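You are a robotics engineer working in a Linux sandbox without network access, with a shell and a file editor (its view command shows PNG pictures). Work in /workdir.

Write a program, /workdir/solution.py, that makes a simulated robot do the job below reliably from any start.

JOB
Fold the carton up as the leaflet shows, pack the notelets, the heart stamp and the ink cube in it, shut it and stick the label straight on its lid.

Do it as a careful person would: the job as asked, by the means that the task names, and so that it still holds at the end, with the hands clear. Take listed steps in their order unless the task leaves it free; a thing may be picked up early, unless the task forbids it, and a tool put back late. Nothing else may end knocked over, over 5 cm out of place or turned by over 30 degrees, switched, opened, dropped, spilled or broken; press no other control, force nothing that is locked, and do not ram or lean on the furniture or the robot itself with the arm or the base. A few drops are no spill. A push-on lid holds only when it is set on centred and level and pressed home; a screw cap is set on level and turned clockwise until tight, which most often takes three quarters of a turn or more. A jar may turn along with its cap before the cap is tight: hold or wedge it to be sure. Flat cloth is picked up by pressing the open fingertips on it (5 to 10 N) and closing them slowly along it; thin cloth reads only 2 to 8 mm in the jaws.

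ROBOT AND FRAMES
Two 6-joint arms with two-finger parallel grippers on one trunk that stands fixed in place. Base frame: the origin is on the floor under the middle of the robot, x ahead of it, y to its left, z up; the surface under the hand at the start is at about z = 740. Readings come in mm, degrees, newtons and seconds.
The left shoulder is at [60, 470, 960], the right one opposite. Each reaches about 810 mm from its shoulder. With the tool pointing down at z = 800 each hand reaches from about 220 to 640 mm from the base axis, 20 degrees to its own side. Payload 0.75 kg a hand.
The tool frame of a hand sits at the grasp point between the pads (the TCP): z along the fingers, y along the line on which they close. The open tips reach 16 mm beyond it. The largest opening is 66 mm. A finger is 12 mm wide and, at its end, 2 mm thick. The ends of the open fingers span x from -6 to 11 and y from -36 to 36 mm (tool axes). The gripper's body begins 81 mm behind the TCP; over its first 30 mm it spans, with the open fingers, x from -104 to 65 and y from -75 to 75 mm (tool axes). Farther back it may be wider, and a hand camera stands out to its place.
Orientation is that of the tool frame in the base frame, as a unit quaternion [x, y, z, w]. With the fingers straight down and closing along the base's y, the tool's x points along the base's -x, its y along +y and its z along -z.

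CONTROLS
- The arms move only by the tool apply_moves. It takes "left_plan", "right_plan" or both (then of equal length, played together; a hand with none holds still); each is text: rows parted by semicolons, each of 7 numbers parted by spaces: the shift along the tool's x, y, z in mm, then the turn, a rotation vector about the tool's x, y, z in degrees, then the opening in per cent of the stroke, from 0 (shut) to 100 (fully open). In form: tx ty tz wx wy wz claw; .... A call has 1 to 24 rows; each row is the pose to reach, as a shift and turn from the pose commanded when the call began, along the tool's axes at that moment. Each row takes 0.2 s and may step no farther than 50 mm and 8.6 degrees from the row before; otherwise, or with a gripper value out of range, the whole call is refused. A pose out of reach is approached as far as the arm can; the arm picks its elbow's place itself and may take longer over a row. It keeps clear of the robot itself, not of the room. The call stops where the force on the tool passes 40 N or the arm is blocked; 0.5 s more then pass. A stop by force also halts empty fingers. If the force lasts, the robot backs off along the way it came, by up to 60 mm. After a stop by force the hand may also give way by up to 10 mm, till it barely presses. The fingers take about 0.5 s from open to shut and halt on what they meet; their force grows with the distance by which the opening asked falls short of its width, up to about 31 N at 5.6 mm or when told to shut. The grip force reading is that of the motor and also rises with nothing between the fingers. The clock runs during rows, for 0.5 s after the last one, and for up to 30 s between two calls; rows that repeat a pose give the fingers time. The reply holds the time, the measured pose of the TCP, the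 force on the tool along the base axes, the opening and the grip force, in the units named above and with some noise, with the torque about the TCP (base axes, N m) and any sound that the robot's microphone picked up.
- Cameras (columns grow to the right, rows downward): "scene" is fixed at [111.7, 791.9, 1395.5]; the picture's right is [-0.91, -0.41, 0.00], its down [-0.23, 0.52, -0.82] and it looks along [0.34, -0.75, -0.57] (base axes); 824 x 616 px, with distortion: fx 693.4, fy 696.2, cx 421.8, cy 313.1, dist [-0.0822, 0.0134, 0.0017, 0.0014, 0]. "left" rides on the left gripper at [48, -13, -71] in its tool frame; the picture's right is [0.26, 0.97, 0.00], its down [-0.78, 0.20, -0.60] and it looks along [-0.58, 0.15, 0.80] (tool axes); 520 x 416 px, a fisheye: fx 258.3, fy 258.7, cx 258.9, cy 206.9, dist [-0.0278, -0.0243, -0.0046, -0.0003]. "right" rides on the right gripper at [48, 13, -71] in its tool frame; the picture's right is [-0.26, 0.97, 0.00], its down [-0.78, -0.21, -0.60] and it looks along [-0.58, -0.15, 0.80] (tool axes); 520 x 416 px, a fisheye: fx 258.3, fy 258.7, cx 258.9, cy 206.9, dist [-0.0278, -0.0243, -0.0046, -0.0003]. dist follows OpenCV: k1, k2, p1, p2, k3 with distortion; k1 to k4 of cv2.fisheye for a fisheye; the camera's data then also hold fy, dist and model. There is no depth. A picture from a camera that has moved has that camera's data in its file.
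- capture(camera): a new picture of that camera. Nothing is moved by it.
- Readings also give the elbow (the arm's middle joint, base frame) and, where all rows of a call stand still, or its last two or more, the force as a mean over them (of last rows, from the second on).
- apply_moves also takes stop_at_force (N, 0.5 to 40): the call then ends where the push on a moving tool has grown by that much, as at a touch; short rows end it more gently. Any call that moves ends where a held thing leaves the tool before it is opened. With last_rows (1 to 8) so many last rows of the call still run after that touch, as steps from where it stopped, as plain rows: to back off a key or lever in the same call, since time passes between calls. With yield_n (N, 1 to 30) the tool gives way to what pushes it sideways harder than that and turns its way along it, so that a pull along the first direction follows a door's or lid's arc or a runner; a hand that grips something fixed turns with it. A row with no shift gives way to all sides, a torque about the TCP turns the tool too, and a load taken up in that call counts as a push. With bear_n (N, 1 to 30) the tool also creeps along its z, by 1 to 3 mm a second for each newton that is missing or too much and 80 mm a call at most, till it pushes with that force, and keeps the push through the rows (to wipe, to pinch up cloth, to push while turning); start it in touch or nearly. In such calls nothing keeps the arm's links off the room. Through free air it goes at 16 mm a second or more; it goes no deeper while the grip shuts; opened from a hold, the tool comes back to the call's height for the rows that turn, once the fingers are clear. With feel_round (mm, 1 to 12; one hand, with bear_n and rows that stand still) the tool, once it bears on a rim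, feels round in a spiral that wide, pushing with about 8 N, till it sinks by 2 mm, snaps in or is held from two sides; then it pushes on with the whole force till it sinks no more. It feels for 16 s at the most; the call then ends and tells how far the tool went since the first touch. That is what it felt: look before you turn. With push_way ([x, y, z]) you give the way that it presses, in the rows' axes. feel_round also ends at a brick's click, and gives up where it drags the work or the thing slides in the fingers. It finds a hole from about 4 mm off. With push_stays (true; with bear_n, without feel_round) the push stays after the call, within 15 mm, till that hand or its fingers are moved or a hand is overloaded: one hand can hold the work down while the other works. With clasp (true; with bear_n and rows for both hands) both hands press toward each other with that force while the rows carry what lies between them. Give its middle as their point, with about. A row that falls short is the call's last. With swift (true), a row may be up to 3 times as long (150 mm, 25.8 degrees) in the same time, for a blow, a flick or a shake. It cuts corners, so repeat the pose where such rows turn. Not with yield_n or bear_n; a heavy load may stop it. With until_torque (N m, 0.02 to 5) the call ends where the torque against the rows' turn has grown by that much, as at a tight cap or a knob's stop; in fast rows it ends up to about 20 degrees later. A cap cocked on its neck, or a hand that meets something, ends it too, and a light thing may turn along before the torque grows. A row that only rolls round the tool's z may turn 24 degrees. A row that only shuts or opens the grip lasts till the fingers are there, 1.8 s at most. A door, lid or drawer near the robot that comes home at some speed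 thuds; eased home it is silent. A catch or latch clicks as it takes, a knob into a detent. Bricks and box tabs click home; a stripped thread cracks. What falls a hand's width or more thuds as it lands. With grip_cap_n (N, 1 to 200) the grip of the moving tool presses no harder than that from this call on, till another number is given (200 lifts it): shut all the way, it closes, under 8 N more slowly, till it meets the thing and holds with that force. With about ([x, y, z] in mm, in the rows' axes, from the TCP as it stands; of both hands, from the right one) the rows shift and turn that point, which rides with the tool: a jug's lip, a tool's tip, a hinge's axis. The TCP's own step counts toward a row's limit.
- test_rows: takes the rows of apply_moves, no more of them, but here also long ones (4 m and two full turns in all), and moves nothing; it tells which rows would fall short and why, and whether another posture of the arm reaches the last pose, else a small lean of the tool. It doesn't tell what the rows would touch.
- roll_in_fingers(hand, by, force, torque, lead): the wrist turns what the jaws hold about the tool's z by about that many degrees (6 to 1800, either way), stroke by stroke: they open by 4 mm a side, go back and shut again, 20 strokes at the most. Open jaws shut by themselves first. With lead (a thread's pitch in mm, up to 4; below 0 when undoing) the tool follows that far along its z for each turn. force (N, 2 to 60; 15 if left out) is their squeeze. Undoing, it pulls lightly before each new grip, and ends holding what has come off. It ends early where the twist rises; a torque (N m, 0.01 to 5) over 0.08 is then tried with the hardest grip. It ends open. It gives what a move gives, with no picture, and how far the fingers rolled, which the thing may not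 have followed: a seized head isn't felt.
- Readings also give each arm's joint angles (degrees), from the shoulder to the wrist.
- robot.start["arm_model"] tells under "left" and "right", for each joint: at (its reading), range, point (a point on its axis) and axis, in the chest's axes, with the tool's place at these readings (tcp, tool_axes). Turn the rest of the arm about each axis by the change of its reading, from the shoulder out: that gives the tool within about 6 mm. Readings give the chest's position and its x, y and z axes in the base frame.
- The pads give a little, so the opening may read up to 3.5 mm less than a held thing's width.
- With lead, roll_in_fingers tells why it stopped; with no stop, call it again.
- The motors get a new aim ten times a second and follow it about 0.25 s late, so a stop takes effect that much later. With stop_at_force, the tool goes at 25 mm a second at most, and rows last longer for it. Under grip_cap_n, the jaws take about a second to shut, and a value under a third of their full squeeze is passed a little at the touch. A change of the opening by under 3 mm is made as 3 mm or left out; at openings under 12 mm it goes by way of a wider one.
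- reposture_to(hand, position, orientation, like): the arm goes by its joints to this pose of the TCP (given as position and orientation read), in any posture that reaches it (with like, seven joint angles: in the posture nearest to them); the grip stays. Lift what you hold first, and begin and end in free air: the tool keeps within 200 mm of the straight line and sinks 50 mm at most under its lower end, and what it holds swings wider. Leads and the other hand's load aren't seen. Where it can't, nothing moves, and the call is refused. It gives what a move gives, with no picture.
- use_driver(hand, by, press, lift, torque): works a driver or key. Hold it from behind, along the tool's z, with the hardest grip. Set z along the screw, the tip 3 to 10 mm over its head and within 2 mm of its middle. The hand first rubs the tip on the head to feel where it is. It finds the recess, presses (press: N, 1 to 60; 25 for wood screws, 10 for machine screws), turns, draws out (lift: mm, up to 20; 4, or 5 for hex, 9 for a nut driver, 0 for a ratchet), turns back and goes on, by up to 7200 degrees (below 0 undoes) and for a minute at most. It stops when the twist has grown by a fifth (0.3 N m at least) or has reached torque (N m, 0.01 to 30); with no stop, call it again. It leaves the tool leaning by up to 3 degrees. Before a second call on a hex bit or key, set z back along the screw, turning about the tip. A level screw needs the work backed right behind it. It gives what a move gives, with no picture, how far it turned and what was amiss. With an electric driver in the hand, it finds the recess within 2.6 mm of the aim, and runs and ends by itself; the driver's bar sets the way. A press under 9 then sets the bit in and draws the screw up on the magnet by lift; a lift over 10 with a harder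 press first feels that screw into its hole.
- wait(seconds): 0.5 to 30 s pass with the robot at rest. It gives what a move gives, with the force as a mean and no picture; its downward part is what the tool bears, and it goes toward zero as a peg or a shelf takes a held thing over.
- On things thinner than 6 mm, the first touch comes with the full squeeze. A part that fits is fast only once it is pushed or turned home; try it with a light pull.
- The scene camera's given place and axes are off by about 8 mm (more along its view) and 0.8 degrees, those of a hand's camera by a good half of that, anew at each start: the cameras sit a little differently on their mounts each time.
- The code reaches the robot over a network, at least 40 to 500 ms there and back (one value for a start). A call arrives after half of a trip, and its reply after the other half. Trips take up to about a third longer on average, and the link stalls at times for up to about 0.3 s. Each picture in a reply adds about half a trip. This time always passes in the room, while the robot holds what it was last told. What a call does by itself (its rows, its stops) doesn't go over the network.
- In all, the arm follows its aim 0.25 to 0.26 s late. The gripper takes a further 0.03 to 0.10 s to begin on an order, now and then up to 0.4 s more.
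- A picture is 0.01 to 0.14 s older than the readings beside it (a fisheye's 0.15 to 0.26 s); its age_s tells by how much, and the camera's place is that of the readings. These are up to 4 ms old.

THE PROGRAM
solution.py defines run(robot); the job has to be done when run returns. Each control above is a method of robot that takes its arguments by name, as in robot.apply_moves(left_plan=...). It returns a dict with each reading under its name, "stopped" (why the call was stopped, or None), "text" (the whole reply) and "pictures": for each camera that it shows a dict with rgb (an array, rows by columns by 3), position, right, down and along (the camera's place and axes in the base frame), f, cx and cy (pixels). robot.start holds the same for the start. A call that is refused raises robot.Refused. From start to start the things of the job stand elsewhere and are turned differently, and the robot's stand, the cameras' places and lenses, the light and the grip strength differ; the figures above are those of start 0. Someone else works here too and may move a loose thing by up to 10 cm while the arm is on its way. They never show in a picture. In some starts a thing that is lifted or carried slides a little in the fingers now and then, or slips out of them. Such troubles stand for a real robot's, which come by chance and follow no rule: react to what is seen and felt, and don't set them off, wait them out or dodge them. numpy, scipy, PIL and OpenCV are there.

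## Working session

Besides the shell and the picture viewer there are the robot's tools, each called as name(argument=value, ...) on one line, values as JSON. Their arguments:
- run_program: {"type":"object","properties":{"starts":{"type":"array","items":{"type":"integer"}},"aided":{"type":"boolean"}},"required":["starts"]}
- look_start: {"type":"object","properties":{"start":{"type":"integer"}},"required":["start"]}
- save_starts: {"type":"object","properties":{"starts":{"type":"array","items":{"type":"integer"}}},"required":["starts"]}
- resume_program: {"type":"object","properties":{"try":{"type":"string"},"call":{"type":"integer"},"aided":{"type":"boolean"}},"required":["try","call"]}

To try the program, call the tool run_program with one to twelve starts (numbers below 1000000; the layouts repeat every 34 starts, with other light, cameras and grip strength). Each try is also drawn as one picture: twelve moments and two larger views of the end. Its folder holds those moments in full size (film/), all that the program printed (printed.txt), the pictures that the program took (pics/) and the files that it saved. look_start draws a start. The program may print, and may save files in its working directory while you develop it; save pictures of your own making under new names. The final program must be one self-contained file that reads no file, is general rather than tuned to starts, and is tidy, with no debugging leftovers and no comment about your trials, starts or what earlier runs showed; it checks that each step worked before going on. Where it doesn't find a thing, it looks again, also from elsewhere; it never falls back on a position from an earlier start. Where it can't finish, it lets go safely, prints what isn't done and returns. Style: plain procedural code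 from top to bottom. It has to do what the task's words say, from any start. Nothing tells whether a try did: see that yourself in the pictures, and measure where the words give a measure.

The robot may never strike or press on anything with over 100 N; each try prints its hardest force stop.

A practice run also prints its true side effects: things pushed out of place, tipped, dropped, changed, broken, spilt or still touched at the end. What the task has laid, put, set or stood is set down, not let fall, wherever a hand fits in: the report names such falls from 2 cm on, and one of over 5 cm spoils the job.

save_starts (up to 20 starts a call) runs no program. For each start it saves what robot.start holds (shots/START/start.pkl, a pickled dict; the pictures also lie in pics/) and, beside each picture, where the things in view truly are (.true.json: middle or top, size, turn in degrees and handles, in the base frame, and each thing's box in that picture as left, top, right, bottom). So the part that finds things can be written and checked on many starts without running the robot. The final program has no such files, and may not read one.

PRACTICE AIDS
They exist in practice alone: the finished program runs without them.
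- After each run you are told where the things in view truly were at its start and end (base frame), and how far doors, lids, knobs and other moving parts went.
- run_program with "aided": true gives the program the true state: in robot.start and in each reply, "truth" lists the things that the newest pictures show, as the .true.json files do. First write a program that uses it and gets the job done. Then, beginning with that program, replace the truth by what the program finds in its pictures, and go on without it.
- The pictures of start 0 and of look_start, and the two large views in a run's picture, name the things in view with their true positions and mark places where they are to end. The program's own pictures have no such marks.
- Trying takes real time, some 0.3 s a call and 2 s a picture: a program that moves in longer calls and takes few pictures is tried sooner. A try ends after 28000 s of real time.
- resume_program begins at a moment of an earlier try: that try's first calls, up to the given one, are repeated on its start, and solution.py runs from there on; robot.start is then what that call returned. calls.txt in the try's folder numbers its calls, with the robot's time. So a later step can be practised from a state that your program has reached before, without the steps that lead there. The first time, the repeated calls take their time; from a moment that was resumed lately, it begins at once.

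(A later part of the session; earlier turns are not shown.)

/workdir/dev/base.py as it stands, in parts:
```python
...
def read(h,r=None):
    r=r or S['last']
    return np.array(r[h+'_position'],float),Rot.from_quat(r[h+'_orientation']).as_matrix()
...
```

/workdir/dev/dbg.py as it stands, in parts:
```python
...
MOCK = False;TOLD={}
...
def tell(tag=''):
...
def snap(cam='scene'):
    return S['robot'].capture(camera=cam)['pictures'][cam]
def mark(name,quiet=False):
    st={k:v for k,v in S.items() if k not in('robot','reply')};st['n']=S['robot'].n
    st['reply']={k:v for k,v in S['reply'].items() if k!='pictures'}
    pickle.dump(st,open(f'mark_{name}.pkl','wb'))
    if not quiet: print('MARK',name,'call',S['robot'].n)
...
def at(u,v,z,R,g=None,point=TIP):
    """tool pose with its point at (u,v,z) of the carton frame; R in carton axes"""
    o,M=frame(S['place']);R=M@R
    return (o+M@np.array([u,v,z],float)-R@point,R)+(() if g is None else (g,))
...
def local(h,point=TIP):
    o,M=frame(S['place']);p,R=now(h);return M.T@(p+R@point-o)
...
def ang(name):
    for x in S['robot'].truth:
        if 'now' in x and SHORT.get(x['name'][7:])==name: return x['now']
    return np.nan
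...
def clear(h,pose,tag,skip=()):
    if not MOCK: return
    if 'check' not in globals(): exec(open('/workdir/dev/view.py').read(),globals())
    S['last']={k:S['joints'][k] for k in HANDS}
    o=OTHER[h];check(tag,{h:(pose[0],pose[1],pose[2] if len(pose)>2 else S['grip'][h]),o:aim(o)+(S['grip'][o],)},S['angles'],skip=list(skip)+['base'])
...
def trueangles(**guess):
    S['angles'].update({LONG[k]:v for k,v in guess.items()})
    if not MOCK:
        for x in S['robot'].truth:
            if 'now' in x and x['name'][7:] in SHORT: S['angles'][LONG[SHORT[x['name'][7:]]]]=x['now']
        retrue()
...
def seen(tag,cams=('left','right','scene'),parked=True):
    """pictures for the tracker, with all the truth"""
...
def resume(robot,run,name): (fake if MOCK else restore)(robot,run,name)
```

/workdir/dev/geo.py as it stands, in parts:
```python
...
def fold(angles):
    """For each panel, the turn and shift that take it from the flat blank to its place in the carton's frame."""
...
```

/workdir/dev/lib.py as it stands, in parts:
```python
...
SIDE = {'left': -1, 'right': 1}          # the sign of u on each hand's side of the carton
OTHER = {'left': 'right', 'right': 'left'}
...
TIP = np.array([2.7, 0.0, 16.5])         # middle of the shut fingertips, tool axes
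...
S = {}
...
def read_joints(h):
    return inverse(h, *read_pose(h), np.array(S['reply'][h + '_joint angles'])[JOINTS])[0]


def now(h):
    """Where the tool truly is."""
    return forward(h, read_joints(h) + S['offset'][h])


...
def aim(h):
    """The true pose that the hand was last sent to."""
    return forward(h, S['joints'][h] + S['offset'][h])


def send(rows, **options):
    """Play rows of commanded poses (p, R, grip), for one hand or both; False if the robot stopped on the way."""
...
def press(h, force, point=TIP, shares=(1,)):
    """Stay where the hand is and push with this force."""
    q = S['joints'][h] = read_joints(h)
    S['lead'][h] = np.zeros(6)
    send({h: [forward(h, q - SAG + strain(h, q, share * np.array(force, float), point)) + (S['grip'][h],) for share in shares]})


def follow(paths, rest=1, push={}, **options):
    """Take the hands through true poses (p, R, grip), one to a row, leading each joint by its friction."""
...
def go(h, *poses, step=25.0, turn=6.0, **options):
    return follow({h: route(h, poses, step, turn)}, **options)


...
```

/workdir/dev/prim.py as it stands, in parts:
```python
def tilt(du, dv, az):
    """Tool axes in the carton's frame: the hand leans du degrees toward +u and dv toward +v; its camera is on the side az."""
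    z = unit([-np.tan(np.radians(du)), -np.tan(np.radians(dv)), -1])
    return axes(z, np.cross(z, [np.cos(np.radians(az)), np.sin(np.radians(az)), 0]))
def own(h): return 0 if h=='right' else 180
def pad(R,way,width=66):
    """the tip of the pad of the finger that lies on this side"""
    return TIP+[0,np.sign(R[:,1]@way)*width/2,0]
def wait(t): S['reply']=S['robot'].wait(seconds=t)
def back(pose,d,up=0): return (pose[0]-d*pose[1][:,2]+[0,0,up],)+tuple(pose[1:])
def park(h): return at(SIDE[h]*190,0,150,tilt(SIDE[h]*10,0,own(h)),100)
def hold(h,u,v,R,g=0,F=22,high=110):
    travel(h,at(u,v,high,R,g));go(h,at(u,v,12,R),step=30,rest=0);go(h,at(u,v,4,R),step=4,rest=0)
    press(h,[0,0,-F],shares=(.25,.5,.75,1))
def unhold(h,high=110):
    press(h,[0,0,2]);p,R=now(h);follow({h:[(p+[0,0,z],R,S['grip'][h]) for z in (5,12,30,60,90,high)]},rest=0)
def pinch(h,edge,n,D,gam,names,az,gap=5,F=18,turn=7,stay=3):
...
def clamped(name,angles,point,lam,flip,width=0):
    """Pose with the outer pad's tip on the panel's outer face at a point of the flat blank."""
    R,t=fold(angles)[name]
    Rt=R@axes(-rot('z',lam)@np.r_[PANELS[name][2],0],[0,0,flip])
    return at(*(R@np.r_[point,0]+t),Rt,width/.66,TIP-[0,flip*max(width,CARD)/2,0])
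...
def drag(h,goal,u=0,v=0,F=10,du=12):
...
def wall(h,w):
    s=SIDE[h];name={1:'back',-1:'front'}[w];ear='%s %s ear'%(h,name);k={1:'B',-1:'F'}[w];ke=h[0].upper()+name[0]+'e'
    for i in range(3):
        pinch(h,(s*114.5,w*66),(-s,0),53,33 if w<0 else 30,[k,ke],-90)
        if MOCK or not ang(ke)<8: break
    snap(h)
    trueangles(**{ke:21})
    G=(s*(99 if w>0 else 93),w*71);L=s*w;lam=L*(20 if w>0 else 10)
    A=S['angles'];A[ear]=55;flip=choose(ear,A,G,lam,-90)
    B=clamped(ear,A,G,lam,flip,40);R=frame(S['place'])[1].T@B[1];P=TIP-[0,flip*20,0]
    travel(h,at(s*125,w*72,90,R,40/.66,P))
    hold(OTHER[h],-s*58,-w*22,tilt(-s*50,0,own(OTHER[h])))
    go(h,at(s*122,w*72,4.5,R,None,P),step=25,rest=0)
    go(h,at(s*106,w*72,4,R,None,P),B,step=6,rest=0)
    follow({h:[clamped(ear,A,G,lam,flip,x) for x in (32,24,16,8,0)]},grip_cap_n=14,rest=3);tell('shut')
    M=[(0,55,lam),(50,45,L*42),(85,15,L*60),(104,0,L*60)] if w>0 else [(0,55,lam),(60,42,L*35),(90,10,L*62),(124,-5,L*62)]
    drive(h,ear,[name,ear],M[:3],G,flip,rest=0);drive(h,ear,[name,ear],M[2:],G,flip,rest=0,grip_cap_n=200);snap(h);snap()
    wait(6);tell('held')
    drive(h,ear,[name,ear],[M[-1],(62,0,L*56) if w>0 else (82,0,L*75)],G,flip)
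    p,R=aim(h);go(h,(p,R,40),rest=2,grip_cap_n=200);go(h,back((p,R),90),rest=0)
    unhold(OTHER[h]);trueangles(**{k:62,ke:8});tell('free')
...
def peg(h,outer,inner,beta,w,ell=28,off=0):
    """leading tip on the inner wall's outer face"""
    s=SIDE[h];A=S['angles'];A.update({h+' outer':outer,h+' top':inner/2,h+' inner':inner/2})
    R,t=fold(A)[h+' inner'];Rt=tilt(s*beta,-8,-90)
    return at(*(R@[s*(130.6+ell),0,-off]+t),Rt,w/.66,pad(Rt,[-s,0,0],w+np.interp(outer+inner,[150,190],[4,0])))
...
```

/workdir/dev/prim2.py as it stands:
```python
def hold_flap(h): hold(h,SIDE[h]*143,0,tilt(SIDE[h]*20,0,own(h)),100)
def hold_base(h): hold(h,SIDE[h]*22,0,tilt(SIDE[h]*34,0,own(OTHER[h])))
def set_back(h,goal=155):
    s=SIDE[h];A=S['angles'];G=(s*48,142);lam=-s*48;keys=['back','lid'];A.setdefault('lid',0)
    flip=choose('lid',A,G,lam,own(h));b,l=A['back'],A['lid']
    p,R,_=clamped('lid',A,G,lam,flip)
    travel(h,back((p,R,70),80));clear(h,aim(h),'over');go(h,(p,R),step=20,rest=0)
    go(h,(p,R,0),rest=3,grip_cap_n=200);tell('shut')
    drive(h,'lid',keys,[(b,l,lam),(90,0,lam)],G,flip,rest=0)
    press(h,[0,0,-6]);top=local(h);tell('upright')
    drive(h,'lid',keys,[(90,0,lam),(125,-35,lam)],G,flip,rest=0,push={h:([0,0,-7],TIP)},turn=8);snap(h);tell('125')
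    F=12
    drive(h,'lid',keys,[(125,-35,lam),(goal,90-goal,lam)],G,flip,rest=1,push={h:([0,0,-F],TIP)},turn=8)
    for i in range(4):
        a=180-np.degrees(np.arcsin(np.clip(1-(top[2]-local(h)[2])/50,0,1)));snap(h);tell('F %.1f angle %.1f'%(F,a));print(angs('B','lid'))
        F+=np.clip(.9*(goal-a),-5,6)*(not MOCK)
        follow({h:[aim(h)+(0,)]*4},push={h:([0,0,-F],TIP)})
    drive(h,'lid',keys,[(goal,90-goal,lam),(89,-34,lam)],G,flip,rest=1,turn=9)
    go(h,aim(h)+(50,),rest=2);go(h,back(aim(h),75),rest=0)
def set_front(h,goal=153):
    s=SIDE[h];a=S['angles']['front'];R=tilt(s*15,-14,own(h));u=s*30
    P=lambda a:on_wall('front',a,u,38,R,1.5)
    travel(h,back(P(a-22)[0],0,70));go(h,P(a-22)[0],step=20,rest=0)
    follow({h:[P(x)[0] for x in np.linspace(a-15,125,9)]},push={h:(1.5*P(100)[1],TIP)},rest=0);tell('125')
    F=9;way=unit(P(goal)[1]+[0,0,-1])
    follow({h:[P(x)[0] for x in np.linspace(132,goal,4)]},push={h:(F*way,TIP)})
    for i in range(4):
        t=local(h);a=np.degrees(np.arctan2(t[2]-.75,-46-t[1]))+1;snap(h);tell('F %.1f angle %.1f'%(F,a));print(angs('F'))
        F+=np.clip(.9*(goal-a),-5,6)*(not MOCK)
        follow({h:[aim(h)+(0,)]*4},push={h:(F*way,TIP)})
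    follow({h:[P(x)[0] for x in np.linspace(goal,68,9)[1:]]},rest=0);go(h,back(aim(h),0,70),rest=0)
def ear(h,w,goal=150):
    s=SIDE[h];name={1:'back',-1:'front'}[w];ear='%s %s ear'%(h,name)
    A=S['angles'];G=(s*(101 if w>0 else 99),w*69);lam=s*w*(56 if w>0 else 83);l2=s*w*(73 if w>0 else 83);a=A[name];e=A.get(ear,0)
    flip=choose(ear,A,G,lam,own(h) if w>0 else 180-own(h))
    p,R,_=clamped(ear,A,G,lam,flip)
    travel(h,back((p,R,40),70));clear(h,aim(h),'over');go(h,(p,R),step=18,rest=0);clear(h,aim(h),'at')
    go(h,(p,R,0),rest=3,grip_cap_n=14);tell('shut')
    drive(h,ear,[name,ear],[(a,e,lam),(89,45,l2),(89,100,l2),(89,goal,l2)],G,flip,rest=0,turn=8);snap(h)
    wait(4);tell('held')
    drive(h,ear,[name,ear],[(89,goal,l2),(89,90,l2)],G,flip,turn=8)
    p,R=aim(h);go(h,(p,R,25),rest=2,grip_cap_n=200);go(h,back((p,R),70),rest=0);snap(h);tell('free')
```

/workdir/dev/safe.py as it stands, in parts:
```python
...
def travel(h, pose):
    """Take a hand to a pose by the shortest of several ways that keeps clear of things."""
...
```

```bash
cd /workdir/dev; cat e14.py e15.py e16.py e17.py; for r in 027 028 029; do echo == $r; cut -c1-170 ../runs/${r}_start11/printed.txt | tail -22; done
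```

```text
def run(robot):
    if MOCK: quickcal(robot);S['place']=np.array([362,11,-93.]);globals()['retrue']=lambda:0;S['angles']={};trueangles(F=65,B=52,Lfe=69,Lbe=69,Rfe=69,Rbe=69,Rout=52,Rtop=1,Rin=13);travel(right=back(peg('right',52,14,32,38,off=12),45))
    else: restore(robot,'027_start11','held')
    h='right';s=1
    a=peg(h,35,14,32,38,off=14)
    go(h,back(a,30,30),a,step=15,rest=0)
    M=np.array([(35,14,32,38,28),(60,16,30,38,28),(88,40,25,38,28),(90,90,22,39,30),(90,120,18,36,33),(90,145,12,26,36),(90,160,6,18,36)],float)
    follow({h:[peg(h,*(a+t*(b-a))) for a,b in zip(M,M[1:]) for t in np.arange(1,7)/6]},rest=0)
    def st(tag):
        snap(h);tell(tag);print('     ',angs('Rout','Rtop','Rin','F','B','Rfe','Rbe'),'gf',S['reply'][h+'_grip_force'])
    st('peg');mark('peg')
    R=tilt(0,-8,-90)
    go(h,at(73,0,13,R,14/.66),rest=2);st('14')
    go(h,at(73,0,13,R,0),rest=8,grip_cap_n=4);st('cap 4');mark('cap4')
    p,R=now(h)
    follow({h:[(p-[0,0,d],R,0) for d in (2,4,6)]},push={h:([0,0,-8],TIP)});st('slid')
    send({h:[S['command'][h]+(0,)]*5},grip_cap_n=10);st('cap 10')
    follow({h:[(p-[0,0,d],R,0) for d in (7,8,9)]},push={h:([0,0,-15],TIP)});st('slid')
    snap();tell();print(angs('F','B'))
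def run(robot):
    restore(robot,'028_start11','cap4')
    h='right';s=1
    def st(tag):
        snap(h);tell(tag);print('     ',angs('Rout','Rtop','Rin'),'gf',S['reply'][h+'_grip_force'])
    p,R=now(h)
    send({h:[S['command'][h]+(0,)]*5},grip_cap_n=10)
    follow({h:[(p-[0,0,d],R,0) for d in (2,4,6,8,9,10)]},push={h:([0,0,-12],TIP)});st('slid')
    follow({h:[(p-[0,0,d],R,0) for d in (11,12,13,14)]},push={h:([0,0,-20],TIP)});st('slid')
    press(h,[0,0,0]);send({h:[S['command'][h]+(20,)]*5});st('open')
    send({h:[S['command'][h]+(60,)]*5});st('open')
def run(robot):
    if MOCK: quickcal(robot);S['place']=np.array([370,9,-87.]);globals()['retrue']=lambda:0;S['angles']={};trueangles(F=65,B=84,Lfe=69,Lbe=69,Rfe=89,Rbe=89,Rout=89,Rtop=88,Rin=92)
    else: restore(robot,'029_start11',246)
    let_go('right',70,60);travel(right=park('right'))
    let_go('left');travel(left=park('left'));snap('left');tell('free');print(angs('F','B','Rtop'));trueangles()
    upright('left',-1,[72,80,88,96]);snap('left');snap('right');tell('');print(angs('F','B','Rtop'))
    let_go('left');snap('left');tell('free');print(angs('F','B','Rtop'));wait(5);travel(left=park('left'));snap('left');tell('');print(angs('F','B','Rtop'));snap()
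def run(robot):
    if MOCK: quickcal(robot);S['place']=np.array([355,57,-90.]);globals()['retrue']=lambda:0;S['angles']={};trueangles(F=72,B=52,Lfe=7,Lbe=11)
    else: restore(robot,'023_start11','walls')
    travel(left=park('left'));snap('left');trueangles();tell('')
    hold('right',132,0,tilt(30,0,0),100)
    overbend('left',1,[(90,1),(120,3),(135,8),(150,15)])
    overbend('left',-1,[(90,1),(120,3),(135,8),(150,15)],-30)
    unhold('right');travel(left=park('left'),right=park('right'));snap('left');tell('');wait(20);snap('right');tell('');snap();print(angs('F','B','lid'))
== 027
[230] under | Rout=44 | [364  10 741] -91 t0 | L[-84.7  21.4  26.7] e[-1.2 -0.9  0. ] w1 R[167.1   0.9  35.2] e[-0.5  0.9  2.2] w38
[231] peg [60. 16.] | Rout=62 | [364  10 741] -91 t0 | L[-84.8  21.4  26.7] e[-1.3 -0.9  0. ] w1 R[128.5   0.6  67.6] e[0.3 0.6 2.5] w38
[233] peg [88. 40.] | Rbe=90 Rin=22 Rout=90 Rtop=8 | [363  10 741] -92 t0 | L[-84.9  21.3  26.7] e[-1.4 -1.1  0. ] w1 R[79.5  0.2 71.2] e[1.2 0.2 2.2] w38
[234] peg [90. 90.] | Rfe=90 Rin=34 Rtop=49 | [363  10 741] -92 t0 | L[-84.9  21.3  26.7] e[-1.4 -1.1  0. ] w1 R[61.2  1.  51.2] e[0.4 1.  3.8] w38
[236] peg [ 90. 120.] | Rtop=81 | [363  10 741] -92 t0 | L[-85.   21.3  26.7] e[-1.5 -1.1  0. ] w1 R[59.1  1.4 35.4] e[-0.6  1.4  3.6] w35
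[237] peg [ 90. 145.] | Rin=59 Rtop=85 | [364  12 741] -92 t0 | L[-85.8  22.1  26.6] e[-2.4 -0.3 -0.1] w1 R[62.1  2.9 24.5] e[-0.3  2.9  4.1] w25
[238] peg [ 90. 165.] | Rin=84 | [364  14 741] -93 t0 | L[-87.4  23.2  26.9] e[-4.   0.9  0.2] w1 R[65.9 -0.3 18.9] e[-1.9 -0.3  2.8] w14
[239] shut | Rin=108 Rtop=72 | [366  10 743] -90 t1 | L[-86.1  22.3  26.7] e[-2.6 -0.1  0. ] w1 R[72.2  5.6 22.6] e[-0.8  5.6  5.6] w6
MARK roll call 240
[243] released |  | [367   9 743] -90 t2 | L[-97.4  -3.1  91.4] e[-1.   2.3  1.7] w20 R[72.5  6.6 23.2] e[-0.5  6.6  6.2] w6
MARK released call 244
[247] push | F=67 | [368   7 742] -89 t1 | L[-20.6 -71.1  41.4] e[ 4.4 -7.2  3.4] w0 R[75.8  1.9 21. ] e[ 2.9  1.4 -2.3] w6
[248] push | F=70 | [378   3 742] -93 t1 | L[-20.5 -55.9  42.3] e[ 4.5 -3.9  4.4] w0 R[79.8  7.5 20.9] e[ 6.9  7.  -2.4] w6
[249] push |  | [384   3 743] -97 t1 | L[-24.7 -45.8  42.9] e[0.3 6.2 4.9] w0 JOINTS [ 55.  41.  84. -10.  49.  70.] [ 57.  41.  83. -10.  49.  66.] R[79.3  8.5 22.3] e[ 
[251] pushed |  | [385   3 743] -97 t2 | L[-24.7 -45.8  42.9] e[0.3 6.2 4.9] w0 JOINTS [ 55.  41.  84. -10.  49.  70.] [ 57.  41.  83. -10.  49.  66.] R[79.3  8.5 22.3] e
MARK pushed call 251
[252] light |  | [386   3 743] -97 t2 | L[-25.9 -43.3  43.1] e[-0.8  8.7  5.1] w0 JOINTS [ 55.  41.  84. -10.  49.  70.] [ 57.  41.  83. -10.  49.  66.] R[78.9  9.2 22.7]
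9.1
[253] slid |  | [395  -3 741] -99 t0 | L[-33.6 -30.3  43.1] e[-8.6 21.7  5.1] w0 R[85.5 15.2 12.4] e[ 6.6  6.  -2.4] w8
[255] full |  | [395  -4 741] -99 t0 | L[-33.6 -30.1  43.1] e[-8.6 21.9  5.1] w0 R[85.6 15.3 11.9] e[ 6.7  6.1 -2.9] w6
MARK full call 255
[258] open | B=82 Rin=98 Rtop=67 | [410  -3 742] -106 t1 | JOINTS [ 49.  29. 112.  74.  13.  72.] [ 53.  30. 112.  75.  15.  70.] L[-46.5  -9.2  43.7] e[-21.5  42.8   5.7
== 028
[232] peg | Lbe=69 Lfe=69 Rbe=89 Rfe=89 Rin=77 Rout=89 Rtop=85 | [364  12 741] -92 t0 | L[-86.4  22.6  26.8] e[-3.   0.2  0.1] w1 R[66.4  1.2 20.4] e[-0.4  1.2  3.3] w17
      Rout=89.4 Rtop=85.2 Rin=76.8 F=nan B=nan Rfe=89.1 Rbe=89.3 gf 0.4
MARK peg call 232
[234] 14 | Lbe=65 Rin=92 Rtop=80 | [369   9 741] -88 t0 | L[-85.9  22.   26.5] e[-2.5 -0.4 -0.2] w1 R[72.5  9.3 20.4] e[-0.5  9.3  7.4] w13
      Rout=89.1 Rtop=79.9 Rin=92.0 F=nan B=nan Rfe=88.9 Rbe=89.2 gf 2.9
[236] cap 4 |  | [369   8 741] -88 t0 | L[-86.   21.9  26.5] e[-2.6 -0.5 -0.2] w1 R[72.3  9.7 20.4] e[-0.7  9.7  7.4] w13
      Rout=89.1 Rtop=79.8 Rin=92.2 F=nan B=nan Rfe=88.9 Rbe=89.2 gf 3.1
MARK cap4 call 236
[238] slid | Rin=97 Rtop=77 | [369   9 741] -88 t0 | L[-86.2  22.   26.5] e[-2.7 -0.4 -0.2] w1 R[72.  10.4 14. ] e[-0.3  0.7 -0.3] w12
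      Rout=89.2 Rtop=77.2 Rin=96.6 F=nan B=nan Rfe=89.0 Rbe=89.3 gf 3.0
[240] cap 10 | Rin=104 | [369   9 741] -88 t0 | L[-86.2  22.   26.6] e[-2.7 -0.4 -0.1] w1 R[74.  10.2 11. ] e[ 1.8  0.5 -3.4] w8
      Rout=89.6 Rtop=76.5 Rin=103.9 F=nan B=nan Rfe=89.2 Rbe=89.3 gf 8.7
[242] slid | Rin=99 Rtop=82 | [369   9 741] -88 t0 | L[-86.2  21.9  26.6] e[-2.7 -0.5 -0.1] w1 R[74.   9.9  9. ] e[ 1.7  0.2 -2.4] w8
      Rout=89.5 Rtop=81.6 Rin=98.9 F=nan B=nan Rfe=89.2 Rbe=89.3 gf 9.9
[243]  |  | [369   9 741] -88 t0 | L[-86.2  21.9  26.6] e[-2.7 -0.5 -0.1] w1 R[74.   9.9  9. ] e[ 1.7  0.2 -2.4] w8
F=nan B=nan
== 029
[239] slid | Lbe=65 Lfe=69 Rbe=90 Rfe=90 Rin=96 Rout=90 Rtop=85 | [369   9 741] -88 t0 | L[-87.   22.5  26.6] e[-3.5  0.2 -0.1] w1 R[73.  10.9 18.5] e[0.7 1.2 8.2] w7
      Rout=90.1 Rtop=85.1 Rin=95.5 gf 19.6
   NOTE 240 heard click
[241] slid | Rin=92 Rtop=88 | [369   9 741] -88 t0 | L[-87.   22.6  26.6] e[-3.5  0.3 -0.1] w1 R[73.1 11.5 12.5] e[0.8 1.8 6.2] w7
      Rout=89.4 Rtop=88.2 Rin=92.4 gf 19.8
[244] open |  | [370   9 742] -88 t1 | L[-86.9  22.5  26.7] e[-3.5  0.2  0. ] w1 R[73.7 11.5 13.1] e[ 0.6 -0.   0.5] w13
      Rout=89.3 Rtop=86.7 Rin=92.4 gf 0.1
[246] open |  | [370   9 742] -87 t2 | L[-86.9  22.5  26.7] e[-3.5  0.2  0. ] w1 R[73.3 12.6 13.1] e[0.2 1.1 0.6] w40
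      Rout=89.3 Rtop=86.7 Rin=92.4 gf 0.0
```

```bash
cd /workdir/dev; python3 - <<'E'
s=open('prim2.py').read()
s=s.replace("hold(h,SIDE[h]*22,0,tilt(SIDE[h]*34,0,own(OTHER[h])))","hold(h,SIDE[h]*16,0,tilt(SIDE[h]*29,0,own(OTHER[h])),high=80)")
s=s.replace("""    for i in range(4):
        a=180-np""","""    for i in range(3):
        a=180-np""")
s=s.replace("""[(goal,90-goal,lam),(89,-34,lam)],G,flip,rest=1,turn=9)
    go(h,aim(h)+(50,),rest=2);go(h,back(aim(h),75),rest=0)""","""[(goal,90-goal,lam),(102,-34,lam)],G,flip,rest=1,turn=9)
    go(h,clamped('lid',dict(back=92,lid=-35),G,lam,flip)[:2]+(70,),rest=1,step=5);go(h,back(aim(h),75),rest=0);A.update(back=89,lid=-35)""")
s=s.replace("""    for i in range(4):
        t=local(h)""","""    for i in range(2):
        t=local(h)""")
s=s.replace("go(h,back(aim(h),0,70),rest=0)\n","go(h,back(aim(h),0,30),rest=0)\n")
s=s.replace("go(h,back((p,R),70),rest=0);snap(h);tell('free')","go(h,back((p,R),45),rest=0);A[ear]=85;snap(h);tell('free')")
s=s.replace("travel(h,back((p,R,40),70));clear(h,aim(h),'over');go(h,(p,R),step=18","travel(h,back((p,R,45),55));clear(h,aim(h),'over');go(h,(p,R),step=18")
s=s.replace("(89,45,l2),(89,100,l2),(89,goal,l2)","(90,45,l2),(90,100,l2),(90,goal,l2)").replace("(89,goal,l2),(89,90,l2)","(90,goal,l2),(90,92,l2)")
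s+='''
def side_point(h,outer,inner,ell):
    R,t=fold({h+' outer':outer,h+' top':inner/2,h+' inner':inner/2})[h+' inner']
    return R@[SIDE[h]*(130.6+ell),0,0]+t
def curl(h):
    s=SIDE[h];c=h[0].upper();A=S['angles']
    def pose(u,z,lean,w=66):
        R=tilt(s*lean,-5,-90);return at(s*u,0,z,R,w/.66,pad(R,[s,0,0],w))
    def edge(o,i,lean,d=20):
        e=side_point(h,o,i,49);return pose(s*e[0]-d*np.sin(np.radians(lean)),e[2]-d*np.cos(np.radians(lean)),lean)
    travel(h,pose(190,60,8));go(h,pose(190,12,8),step=25,rest=0);go(h,pose(186,4,8),pose(174,5,8),step=6,rest=0);clear(h,aim(h),'start');tell('at edge')
    for o,i,lean in[(15,38,12),(30,45,16),(43,48,18)]:
        go(h,edge(o,i,lean),step=8,rest=0);A.update({h+' outer':o,h+' top':i/2,h+' inner':i/2});clear(h,aim(h),'curl');snap(h);tell('curl %d'%o)
    for u,z,lean,o in[(109,26,20,48),(90,33,16,70),(72,38,10,92)]:
        go(h,pose(u,z,lean),step=8,rest=0);A.update({h+' outer':o,h+' top':15,h+' inner':15});clear(h,aim(h),'push');snap(h);tell('push %d'%o)
    wait(3);tell('held')
    go(h,pose(90,33,16),pose(118,30,18),step=12,rest=0);A[h+' outer']=51
    go(h,pose(132,60,18),pose(150,115,15),step=20,rest=0);snap(h);tell('free')
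def lift_side(h):
    c=h[0].upper()
    for i in range(3):
        pinch(h,(SIDE[h]*181,6),(-SIDE[h],0),53,28,[c+'top',c+'in'],-90)
        if MOCK or not ang(c+'in')+ang(c+'top')<8: break
    trueangles(**{c+'top':15,c+'in':15})
def roll(h):
    s=SIDE[h];c=h[0].upper();A=S['angles'];o,i=A[h+' outer'],A[h+' top']+A[h+' inner']
    a=peg(h,o,i,28,38,off=12)
    travel(h,back(a,15,40));go(h,a,step=15,rest=0);clear(h,a,'under');tell('under')
    M=np.array([(o,i,28,38,28),(88,i+20,25,38,28),(90,90,22,39,30),(90,120,18,36,33),(90,145,12,26,36)],float)
    for a,b in zip(M,M[1:]):
        path=[peg(h,*(a+t*(b-a))) for t in np.arange(1,7)/6]
        follow({h:path},rest=0);clear(h,path[-1],'peg');snap(h);tell('peg %s'%b[:2])
    o=OTHER[h];press(o,[0,0,2]);S['joints'][o]=read_joints(o);go(o,back(now(o),70),rest=0);travel(o,park(o))
    a,b=M[-1],np.array([90,160,6,18,36]);follow({h:[peg(h,*(a+t*(b-a))) for t in np.arange(1,4)/3]},rest=0);tell('160')
    R=tilt(0,-8,-90)
    go(h,at(s*73,0,24,R,16/.66),rest=1);tell('upright')
    send({h:[S['command'][h]+(0,)]*7},grip_cap_n=10);snap(h);tell('shut');print(S['reply'][h+'_grip_force'])
    p,R=now(h)
    for F,ds in((12,(2,4,6,8,9,10)),(20,(11,12,13,14))):
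        follow({h:[(p-[0,0,d],R,0) for d in ds]},push={h:([0,0,-F],TIP)});snap(h);tell('slid')
    press(h,[0,0,0]);send({h:[S['command'][h]+(40,)]*3},grip_cap_n=200);go(h,back(now(h),60),rest=0);A.update({h+' top':88,h+' inner':92});snap(h);tell('open')
'''
open('prim2.py','w').write(s)
E
cat > e20.py <<'E'
def run(robot):
    resume(robot,'023_start11','walls');trueangles(F=72,B=55,Lfe=7,Lbe=11)
    travel('right',park('right'));hold_flap('right');set_back('left',157);set_front('left');trueangles(F=89,Lfe=-18,Lbe=-18,Rfe=-18,Rbe=-18)
    travel('left',park('left'));seen('w1',('left','scene'),False)
    ear('left',-1);ear('left',1);unhold('right');seen('e2')
    drag('left',(352,10,-90),-130,0);hold_flap('left');ear('right',-1);ear('right',1)
    travel('right',park('right'));seen('e4',('right','scene'),False);mark('ears')
    lift_side('right');curl('right');unhold('left');seen('r_up')
    hold_base('right');lift_side('left');curl('left');travel('left',park('left'));seen('l_up',('left','scene'),False);mark('up')
    roll('left');seen('l_in')
    hold_base('left');roll('right');seen('r_in');mark('rolled')
E
./b e20.py 11 200 | grep  "TRAVEL\|^start\|^curl\|^push\|^peg\|^under\|Err\|Fail\|line" | sed 's/| . lim [0-9]* plat [0-9]* table 4. out 23.*| hands/| hands/'
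```

```text
start | R lim 38 plat 102 table 50 out 213 q105 3 34 46 right inner:6 | hands 167
curl | R lim 41 plat 109 table 79 out 186 q104 7 36 44 right inner:1 | hands 154
curl | R lim 43 plat 119 table 99 out 148 q101 11 37 42 right inner:1 | hands 141
curl | R lim 42 plat 125 table 110 out 118 q98 12 38 43 right inner:-1 | hands 127
push | R lim 38 plat 107 table 66 out 156 q101 18 30 36 right outer:4 right top:4 right inner:4 | hands 128
push | R lim 35 plat 109 table 75 out 126 q93 10 37 46 right outer:2 right top:2 right inner:2 | hands 99
push | R lim 31 plat 109 table 82 out 97 q83 2 47 55 right front ear:5 right back ear:6 right outer:0 right top:0 right inner:3 | hands 
start | L lim 40 plat 102 table 50 out 213 q109 4 32 44 left inner:5 | R lim 28 plat 96 table 41 out 185 q92 40 28 108 lid:6 right inner:1 right wing:-2 | hands 90
curl | L lim 43 plat 109 table 79 out 186 q107 8 34 41 left inner:1 | R lim 28 plat 96 table 41 out 185 q92 40 28 108 lid:6 right inner:1 right wing:-2 | hands 88
curl | L lim 45 plat 119 table 99 out 148 q105 12 35 39 left inner:1 | R lim 28 plat 96 table 41 out 185 q92 40 28 108 lid:6 right inner:1 right wing:-2 | hands 70
curl | L lim 45 plat 125 table 110 out 118 q102 14 37 40 left inner:-1 | R lim 28 plat 96 table 41 out 185 q92 40 28 108 lid:6 right inner:1 right wing:-2 | hands 50
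push | L lim 40 plat 107 table 66 out 156 q105 20 29 32 left outer:4 left top:4 left inner:4 | R lim 28 plat 96 table 41 out 185 q92 40 28 108 lid:6 right inner:1 right wing:-2 | hands 55
push | L lim 38 plat 109 table 75 out 126 q98 11 35 44 left outer:2 left top:2 left inner:2 | R lim 28 plat 96 table 41 out 185 q92 40 28 108 lid:6 right inner:1 right wing:-2 | hands 30
push | L lim 34 plat 109 table 82 out 97 q88 3 44 53 left front ear:5 left back ear:6 left outer:0 left top:0 left inner:3 | R lim 28 plat 96 table 41 out 185 q92 40 28 108 lid:6 right inner:1 right w
under | L lim 51 plat 110 table 86 out 199 q122 49 22 -3 | R lim 28 plat 96 table 41 out 185 q92 40 28 108 lid:6 right inner:1 right wing:-2 | hands 137
peg | L lim 45 plat 112 table 94 out 120 q109 26 25 27 left inner:1 | R lim 28 plat 96 table 41 out 185 q92 40 28 108 lid:6 right inner:1 right wing:-2 | hands 66
peg | L lim 41 plat 105 table 78 out 120 q104 19 26 36 left outer:4 left inner:1 | R lim 28 plat 96 table 41 out 185 q92 40 28 108 lid:6 right inner:1 right wing:-2 | hands 52
peg | L lim 38 plat 101 table 66 out 121 q102 11 28 44 left front ear:1 left back ear:1 left outer:2 left inner:1 | R lim 28 plat 96 table 41 out 185 q92 40 28 108 lid:6 right inner:1 right wing:-2 | 
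peg | L lim 35 plat 98 table 60 out 120 q98 2 33 53 left front ear:-1 left back ear:0 left outer:1 left inner:2 | R lim 28 plat 96 table 41 out 185 q92 40 28 108 lid:6 right inner:1 right wing:-2 | ha
under | R lim 49 plat 110 table 86 out 199 q119 46 22 2 | L lim 30 plat 96 table 41 out 185 q96 44 27 103 lid:6 left top:5 left inner:5 left wing:-2 | hands 138
peg | R lim 43 plat 112 table 94 out 120 q105 23 26 32 right inner:1 | L lim 30 plat 96 table 41 out 185 q96 44 27 103 lid:6 left top:5 left inner:5 left wing:-2 | hands 66
peg | R lim 39 plat 105 table 78 out 120 q100 16 27 40 right outer:4 right inner:1 | L lim 30 plat 96 table 41 out 185 q96 44 27 103 lid:6 left top:5 left inner:5 left wing:-2 | hands 52
peg | R lim 36 plat 101 table 66 out 121 q97 9 30 47 right front ear:1 right back ear:1 right outer:2 right inner:1 | L lim 30 plat 96 table 41 out 185 q96 44 27 103 lid:6 left top:5 left inner:5 left
peg | R lim 33 plat 98 table 60 out 120 q93 1 36 55 right front ear:-1 right back ear:0 right outer:1 right inner:2 | L lim 30 plat 96 table 41 out 185 q96 44 27 103 lid:6 left top:5 left inner:5 left
start 11 time 395 calls 238
```

```bash
cd /workdir/dev; sed -i 's/hold(h,SIDE\[h\]\*16,0,tilt(SIDE\[h\]\*29,0,own(OTHER\[h\])),high=80)/hold(h,SIDE[h]*16,-6,tilt(SIDE[h]*28,-8,own(OTHER[h])),high=80)/' prim2.py; ./b e20.py 11 200 | grep  "TRAVEL\|^start\|^under\|Err\|Fail\|line" | sed 's/| . lim [0-9]* plat [0-9]* table 4. out 23.*| hands/| hands/'
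```

```text
start | R lim 38 plat 102 table 50 out 213 q105 3 34 46 right inner:6 | hands 167
start | L lim 40 plat 102 table 50 out 213 q109 4 32 44 left inner:5 | R lim 30 plat 76 table 40 out 183 q97 32 19 114 right inner:1 | hands 87
under | L lim 51 plat 110 table 86 out 199 q122 49 22 -3 | R lim 30 plat 76 table 40 out 183 q97 32 19 114 right inner:1 | hands 135
under | R lim 49 plat 110 table 86 out 199 q119 46 22 2 | L lim 32 plat 76 table 40 out 183 q101 38 17 106 left top:5 left inner:5 | hands 135
start 11 time 396 calls 238
```

resume_program(try="023_start11", call=131, aided=true)

```text
start 11: the program ran to its end; ended at 626 s after 239 calls; force stops 1, the hardest at 40 N; side effects: none; picture: runs/035_start11/film.png
truly, at the start (base frame, mm): carton middle [362.0, 33.0, 741.0], turned -90.0 degrees; notelets middle [407.0, -319.0, 755.0], turned -87.0 degrees; carton inside top [366.0, 33.0, 742.0], turned -90.0 degrees; heart stamp middle [497.0, -330.0, 757.0], turned -98.0 degrees; ink cube middle [577.0, -316.0, 755.0], turned -85.0 degrees; label middle [378.0, 384.0, 815.0], turned -123.0 degrees; carton left outer wall middle [362.0, 134.0, 741.0], turned to -0.0 degrees (shut 90.0, open 0.0); carton left front ear middle [292.0, 126.0, 741.0], turned to -0.0 degrees (shut 90.0, open 0.0); carton left wall top middle [362.0, 162.0, 741.0], turned to -0.0 degrees (shut 90.0, open 0.0); carton front wall middle [291.0, 33.0, 741.0], turned to 0.0 degrees (shut 90.0, open 0.0); carton left inner wall middle [362.0, 188.0, 741.0], turned to -0.0 degrees (shut 90.0, open 0.0); carton left back ear middle [431.0, 126.0, 741.0], turned to 0.0 degrees (shut 90.0, open 0.0); carton back wall middle [433.0, 33.0, 741.0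], turned to -0.0 degrees (shut 90.0, open 0.0); carton right front ear middle [292.0, -60.0, 741.0], turned to -0.0 degrees (shut 90.0, open 0.0); carton left lid wing middle [504.0, 119.0, 741.0], turned to 0.0 degrees (shut 90.0, open 0.0); carton right outer wall middle [362.0, -68.0, 741.0], turned to -0.0 degrees (shut 90.0, open 0.0)
truly, at the end (base frame, mm): carton middle [346.0, 13.0, 741.0], turned -91.0 degrees; notelets middle [407.0, -319.0, 755.0], turned -87.0 degrees; carton inside top [350.0, 12.0, 742.0], turned -91.0 degrees; heart stamp middle [497.0, -330.0, 757.0], turned -98.0 degrees; ink cube middle [577.0, -316.0, 755.0], turned -85.0 degrees; label middle [378.0, 384.0, 815.0], turned -123.0 degrees; carton left inner wall middle [348.0, 146.0, 777.0], turned to 67.3 degrees (shut 90.0, open 0.0); carton right inner wall middle [343.0, -119.0, 772.0], turned to 80.1 degrees (shut 90.0, open 0.0); carton left lid wing middle [423.0, 97.0, 826.0], turned to -0.4 degrees (shut 90.0, open 0.0); carton right lid wing middle [418.0, -75.0, 827.0], turned to 3.7 degrees (shut 90.0, open 0.0); carton left front ear middle [316.0, 94.0, 766.0], turned to 67.6 degrees (shut 90.0, open 0.0); carton right front ear middle [314.0, -62.0, 767.0], turned to 84.2 degrees (shut 90.0, open 0.0); carton left back ear middle [374.0, 87.0, 764.0], turned to 86.8 degrees (shut 90.0, open 0.0); carton left outer wall middle [348.0, 113.0, 746.0], turned to 12.2 degrees (shut 90.0, open 0.0); carton right back ear middle [371.0, -63.0, 764.0], turned to 85.7 degrees (shut 90.0, open 0.0); carton right outer wall middle [344.0, -88.0, 744.0], turned to 7.1 degrees (shut 90.0, open 0.0)
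truly, parts that move: carton left outer wall turns from 90 (shut) to 0 (open) degrees: -0 at the start, -11.2 to 19.8 on the way, 12.2 at the end; carton left front ear turns from 90 (shut) to 0 (open) degrees: -0 at the start, -39.2 to 145 on the way, 67.6 at the end; carton left wall top turns from 90 (shut) to 0 (open) degrees: -0 at the start, -0.9 to 14.6 on the way, 0.7 at the end; carton front wall turns from 90 (shut) to 0 (open) degrees: 0 at the start, 0 to 155.9 on the way, 82.4 at the end; carton left inner wall turns from 90 (shut) to 0 (open) degrees: -0 at the start, -0.1 to 128.2 on the way, 67.3 at the end; carton left back ear turns from 90 (shut) to 0 (open) degrees: 0 at the start, -68 to 149.8 on the way, 86.8 at the end; carton back wall turns from 90 (shut) to 0 (open) degrees: -0 at the start, -0 to 110.4 on the way, 89.8 at the end; carton right front ear turns from 90 (shut) to 0 (open) degrees: -0 at the start, -37 to 144.6 on the way, 84.2 at the end
be=87 | [348   8 741] -90 t0 | L[-65.7   0.8  20. ] e[1.1 0.8 2.9] w18
[317] upright |  | [348   8 741] -90 t0 | L[-72.6   0.9  26.3] e[0.4 0.9 2.3] w15
[319] shut |  | [348   7 741] -90 t0 | L[-71.7   0.6  26.6] e[1.3 0.6 2.6] w1
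33.4
[321] slid | B=92 Lbe=90 | [349   6 741] -89 t0 | L[-69.6  -0.1  23.8] e[ 2.1 -0.7  7.2] w1
[323] slid |  | [349   6 741] -89 t0 | L[-69.8   0.1  22.7] e[ 2.  -0.5 10.1] w1
[327] open | B=90 Lbe=87 | [348   9 741] -90 t0 | L[-69.7  -9.   82.2] e[ 0.4  0.2 -0. ] w27
[333] l_in |  | [348   9 741] -90 t0 |
[340] under |  | [347  10 741] -90 t0 | L[-19.7 -11.1   2. ] e[-4.7 -4.8 -4.8] w0 R[167.7   1.   27.1] e[-0.1  0.9  3.1] w38
[342] peg [88.  85.4] | F=84 Rfe=76 Rin=123 Rout=24 Rtop=8 | [347  10 741] -90 t0 | L[-19.8 -11.1   1.9] e[-4.8 -4.8 -4.9] w0 R[65.7  0.6 52. ] e[1.2 0.6 2. ] w38
[344] peg [90. 90.] | Rin=126 | [347  10 741] -90 t0 | L[-19.8 -11.2   1.9] e[-4.8 -4.9 -4.9] w0 R[62.7  0.7 49.8] e[1.9 0.7 2.3] w38
[346] peg [ 90. 120.] | Rfe=84 Rin=144 Rout=16 | [347  11 741] -90 t0 | L[-19.9 -11.2   1.9] e[-4.9 -4.9 -4.9] w0 R[60.5  0.6 34. ] e[0.9 0.6 2.2] w35
[348] peg [ 90. 145.] | Rin=80 Rout=8 Rtop=1 | [347  11 741] -90 t0 | L[-20.  -11.3   1.9] e[-5.  -5.  -4.9] w0 R[63.4  1.3 22.6] e[1.  1.3 2.1] w26
[353] 160 |  | [346  12 741] -91 t0 | R[67.6  0.2 18.5] e[0.8 0.2 1.4] w18
[354] upright |  | [346  12 741] -91 t0 | R[73.3  0.3 25. ] e[0.3 0.3 1. ] w15
[356] shut |  | [346  12 741] -91 t0 | R[73.3 -0.1 25. ] e[ 0.3 -0.1  1. ] w1
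33.2
[358] slid | B=92 Rout=0 | [346  12 741] -91 t0 | R[73.3 -1.6 22. ] e[ 0.  -1.5  7. ] w1
   NOTE 359 stops so far 1, the hardest at 40 N
   NOTE 359 stopped in row 5 (right hand) the force on the tool passed its limit at 40 N (the readings are from after the stop); the commanded pose is now the measured one
HALT right stopped in row 5 (right hand): the force on the tool passed its limit at 40 N (the readings are from after the stop); the commanded pose is now the measured one []
[360] slid |  | [346  12 741] -91 t0 | R[73.  -1.8 22.5] e[ 0.  0. -0.] w1
   NOTE 361 stops so far 1, the hardest at 40 N
   NOTE 362 stops so far 1, the hardest at 40 N
   NOTE 363 stops so far 1, the hardest at 40 N
[364] open | B=90 Rout=7 | [346  13 741] -91 t0 | R[ 70.7 -11.4  80.6] e[-0.8 -1.8 -1.1] w27
   NOTE 365 stops so far 1, the hardest at 40 N
   NOTE 366 stops so far 1, the hardest at 40 N
   NOTE 367 stops so far 1, the hardest at 40 N
[370] r_in |  | [346  13 741] -91 t0 |
MARK rolled call 370
```

```bash
cd /workdir/runs/035_start11; grep -n "" printed.txt | sed -n 1,200p | grep -v "^[0-9]*:B=\|^[0-9]*:F=" | cut -d: -f2- | sed 's/ [RL]\[-\?14[0-9]\.[^]]*\] e\[[^]]*\] w66//; s/ [RL]\[ *-\?[12][0-9]\.[0-9]* *-[0-9.]* *[12]\.[0-9]* *\] e\[[^]]*\] w0//' | cut -c1-150 | head -72
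```

```text
[139] shut | B=57 Lbe=11 | [355  56 741] -90 t0 | L[-46.   99.2  79.7] e[ 2.  -1.6  0.2] w1
[141] upright | B=90 Rout=-3 | [354  56 743] -90 t0 | L[-46.3  44.   98. ] e[-0.1 -1.4 -0.3] w1
[143] 125 | B=110 lid=-16 | [354  56 743] -90 t0 | L[-46.   24.1  95.2] e[2.  6.8 7.5] w1
[145] F 12.0 angle 153.5 | Lbe=-16 lid=-62 Rbe=-16 Rout=-0 | [354  56 741] -90 t0 | L[-45.2   0.7  70.3] e[2.8 0.8 4. ] w1
[147] F 15.2 angle 159.8 | Lbe=-36 lid=-68 Rbe=-35 | [354  56 741] -90 t0 | L[-45.3  -1.8  65.2] e[ 2.7 -1.8 -1.1] w1
[149] F 12.6 angle 164.2 | Lbe=-61 lid=-72 Rbe=-61 | [354  56 741] -90 t0 | L[-45.5  -4.   61.6] e[ 2.5 -4.  -4.7] w1
[156] 125 | B=89 F=126 Lbe=-33 Lfe=4 Rbe=-33 | [354  56 742] -90 t0 | L[-29.4 -24.6  36.6] e[0.6 1.4 3.4] w0
[158] F 9.0 angle 150.8 | F=151 Lfe=-14 Rfe=-13 | [355  56 741] -90 t0 | L[-35.  -15.2  18.7] e[-5.  -2.1 -1.3] w0
[160] F 11.0 angle 155.1 | F=155 Lfe=-32 Rfe=-30 | [355  56 741] -90 t0 | L[-35.2 -13.8  16.4] e[-5.2 -0.7 -3.6] w0
[166] w1 | F=89 Rfe=-15 | [355  56 741] -90 t0 |
[170] shut | Lfe=-6 | [355  56 741] -90 t0 | L[-98.  -49.5  24.3] e[ 0.8 -0.7  0.6] w1
[173] held | Lfe=145 | [357  56 741] -91 t0 | L[-53.3 -30.   25. ] e[-2.1  3.2  1.3] w1
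[177] free | Lfe=84 | [357  56 741] -91 t0 | L[-71.8 -14.9  68.3] e[ 0.5  0.  -0.1] w17
[180] shut | Lbe=-17 Lwing=3 | [358  56 743] -91 t1 | L[-97.7  57.8  26.9] e[1.9 3.  3.2] w1
[183] held | B=86 Lbe=150 Lout=6 lid=-33 Rin=9 Rout=-22 Rtop=7 | [354  53 748] -90 t5 | L[-48.4  33.1  25.6] e[1.1 0.9 1.8] w1
[187] free | Lbe=87 Lout=1 Rin=2 Rout=-3 Rtop=1 | [354  55 742] -90 t1 | L[-72.3   6.5  67.9] e[-0.3  1.2  1.2] w17
[195] e2 |  | [354  55 742] -90 t1 |
[202] dragged | lid=-36 | [352  12 743] -89 t1 | L[-127.2   -5.6   95.2] e[0.3 0.  3.7] w66
[210] shut |  | [352  12 743] -89 t1 | R[ 96.2 -52.   26.3] e[-1.9  0.5  2.6] w1
[213] held | B=79 F=86 Lout=-2 Rfe=145 | [354  12 743] -88 t0 | R[ 53.1 -29.6  24.5] e[1.9 3.6 0.7] w2
[217] free | F=88 Lout=1 Rfe=84 | [352  12 742] -89 t1 | R[ 72.6 -18.3  66.6] e[ 0.2 -3.4 -1.8] w16
[221] shut | Rout=-5 | [352  12 744] -89 t2 | R[94.4 60.2 24.5] e[-2.2 -0.8  0.8] w1
[224] held | B=85 Lin=5 Lout=-10 Ltop=4 Rbe=150 Rwing=3 Rout=-1 | [349  13 746] -90 t2 | R[49.6 31.  22.5] e[ 0.1 -1.2 -1.2] w1
[228] free | Lin=1 Lout=-1 Ltop=0 Rbe=87 | [349  12 742] -90 t0 | R[73.2  3.8 64.8] e[ 1.2 -1.5 -2. ] w16
[231] e4 |  | [349  12 742] -90 t0 |
MARK ears call 231
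closed out [179.9  -0.4  -1. ] in [124.9  -0.5   0.5] w 55.1 gf 9.4 [1.6, 1.1]
roll out [173.9  -0.6  23.5] in [127.    1.4   1.2] w 52.0 gf 8.3 [8.2, 23.3]
[239] pinched | Rin=11 | [349  12 742] -90 t1 | R[153.8  -1.4  90.5] e[ 1.4 -0.9  0.7] w66
[242] at edge | Rout=-3 | [349  12 742] -90 t1 | R[146.3   1.2  11. ] e[4.9 1.2 1.4] w66
[244] curl 15 | Rin=40 Rout=3 Rtop=14 | [350  13 741] -90 t0 | R[123.3   1.9  43.4] e[1.6 1.9 1. ] w66
[246] curl 30 | Rin=47 Rout=20 | [350  13 741] -90 t0 | R[100.7   0.4  66.2] e[ 2.5  0.4 -0.5] w66
[248] curl 43 | Rin=54 | [350  13 741] -90 t0 | R[78.1  0.1 80.4] e[1.6 0.1 0.9] w66
[250] push 48 | Rin=120 Rout=0 Rtop=11 | [350  13 741] -90 t0 | R[76.5 -0.2 40.1] e[-1.5 -0.2  2.8] w66
[252] push 70 | Rin=128 Rout=18 Rtop=8 | [350  13 741] -90 t0 | R[60.3  0.4 44.5] e[2.  0.4 2.4] w66
[254] push 92 | B=89 Rout=12 | [350  13 741] -90 t0 | R[40.6 -1.  45.3] e[ 1.1 -1.   1.6] w66
[255] held |  | [350  13 741] -90 t0 | R[40.  -0.2 45.7] e[ 0.4 -0.2  2. ] w66
[258] free | Rfe=68 Rin=65 | [350  13 741] -90 t0 |
[266] r_up | Rout=8 Rtop=0 | [350  13 741] -90 t0 |
closed out [-181.3    2.4   -1.8] in [-128.6    1.6   -0.3] w 52.7 gf 9.7 [0.5, 1.0]
roll out [-175.3    2.7   22.4] in [-129.3    2.9    0.4] w 51.0 gf 8.8 [4.1, 26.1]
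[279] pinched | Lin=10 Lwing=-0 | [349  11 741] -90 t0 | L[-153.9   -0.3   90.8] e[ 1.1 -1.4  1.9] w66
[282] at edge |  | [349  11 741] -90 t0 |
[284] curl 15 | Lin=38 Lout=5 Ltop=15 | [349  10 741] -90 t0 | L[-123.3    2.2   44.4] e[-1.6  2.2  2. ] w66
[286] curl 30 | Lin=50 | [349  10 741] -90 t0 | L[-99.2   2.   67.3] e[-1.   2.   0.7] w66
[288] curl 43 | Lin=54 | [349  10 741] -90 t0 | L[-78.1   2.2  81.5] e[-1.6  2.2  2. ] w66
[290] push 48 | Lin=119 Lout=1 Ltop=11 | [349  10 741] -90 t0 | L[-77.1   0.6  39.5] e[0.9 0.6 2.2] w66
[292] push 70 | Lin=128 Lout=20 | [349  10 741] -90 t0 | L[-58.8   1.9  44.5] e[-0.5  1.9  2.4] w66
[294] push 92 | Lout=13 lid=-40 | [349  10 741] -90 t0 | L[-38.7   0.3  45.1] e[0.8 0.3 1.4] w66
[295] held |  | [348  10 741] -90 t0 | L[-38.2   0.7  45.1] e[1.3 0.7 1.3] w66
[298] free | Lfe=73 Lin=61 | [348  10 741] -90 t0 |
[301] l_up |  | [348  10 741] -90 t0 |
MARK up call 301
[303] under |  | [348  10 741] -90 t0 | L[-144.5    0.1   60.9] e[0.2 0.1 1. ] w38
[305] peg [88. 50.] | F=86 Lin=72 | [348  10 741] -90 t0 | L[-73.    1.1  67.6] e[1.3 1.1 2. ] w38
[307] peg [90. 90.] | Lin=68 | [348  10 741] -90 t0 | L[-61.    1.3  49.5] e[-0.2  1.3  2. ] w38
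[309] peg [ 90. 120.] | Ltop=1 | [348  10 741] -90 t0 | L[-60.3   0.3  33.9] e[-0.7  0.3  2.1] w35
[311] peg [ 90. 145.] | Lbe=91 Lfe=68 | [348  10 741] -90 t0 | L[-61.8   1.7  22.7] e[0.7 1.7 2.2] w25
[316] 160 | Lbe=87 | [348   8 741] -90 t0 | L[-65.7   0.8  20. ] e[1.1 0.8 2.9] w18
[317] upright |  | [348   8 741] -90 t0 | L[-72.6   0.9  26.3] e[0.4 0.9 2.3] w15
[319] shut |  | [348   7 741] -90 t0 | L[-71.7   0.6  26.6] e[1.3 0.6 2.6] w1
33.4
[321] slid | B=92 Lbe=90 | [349   6 741] -89 t0 | L[-69.6  -0.1  23.8] e[ 2.1 -0.7  7.2] w1
[323] slid |  | [349   6 741] -89 t0 | L[-69.8   0.1  22.7] e[ 2.  -0.5 10.1] w1
[327] open | B=90 Lbe=87 | [348   9 741] -90 t0 | L[-69.7  -9.   82.2] e[ 0.4  0.2 -0. ] w27
[333] l_in |  | [348   9 741] -90 t0 |
[340] under |  | [347  10 741] -90 t0 | R[167.7   1.   27.1] e[-0.1  0.9  3.1] w38
[342] peg [88.  85.4] | F=84 Rfe=76 Rin=123 Rout=24 Rtop=8 | [347  10 741] -90 t0 | R[65.7  0.6 52. ] e[1.2 0.6 2. ] w38
[344] peg [90. 90.] | Rin=126 | [347  10 741] -90 t0 | R[62.7  0.7 49.8] e[1.9 0.7 2.3] w38
[346] peg [ 90. 120.] | Rfe=84 Rin=144 Rout=16 | [347  11 741] -90 t0 | R[60.5  0.6 34. ] e[0.9 0.6 2.2] w35
[348] peg [ 90. 145.] | Rin=80 Rout=8 Rtop=1 | [347  11 741] -90 t0 | R[63.4  1.3 22.6] e[1.  1.3 2.1] w26
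[353] 160 |  | [346  12 741] -91 t0 | R[67.6  0.2 18.5] e[0.8 0.2 1.4] w18
```

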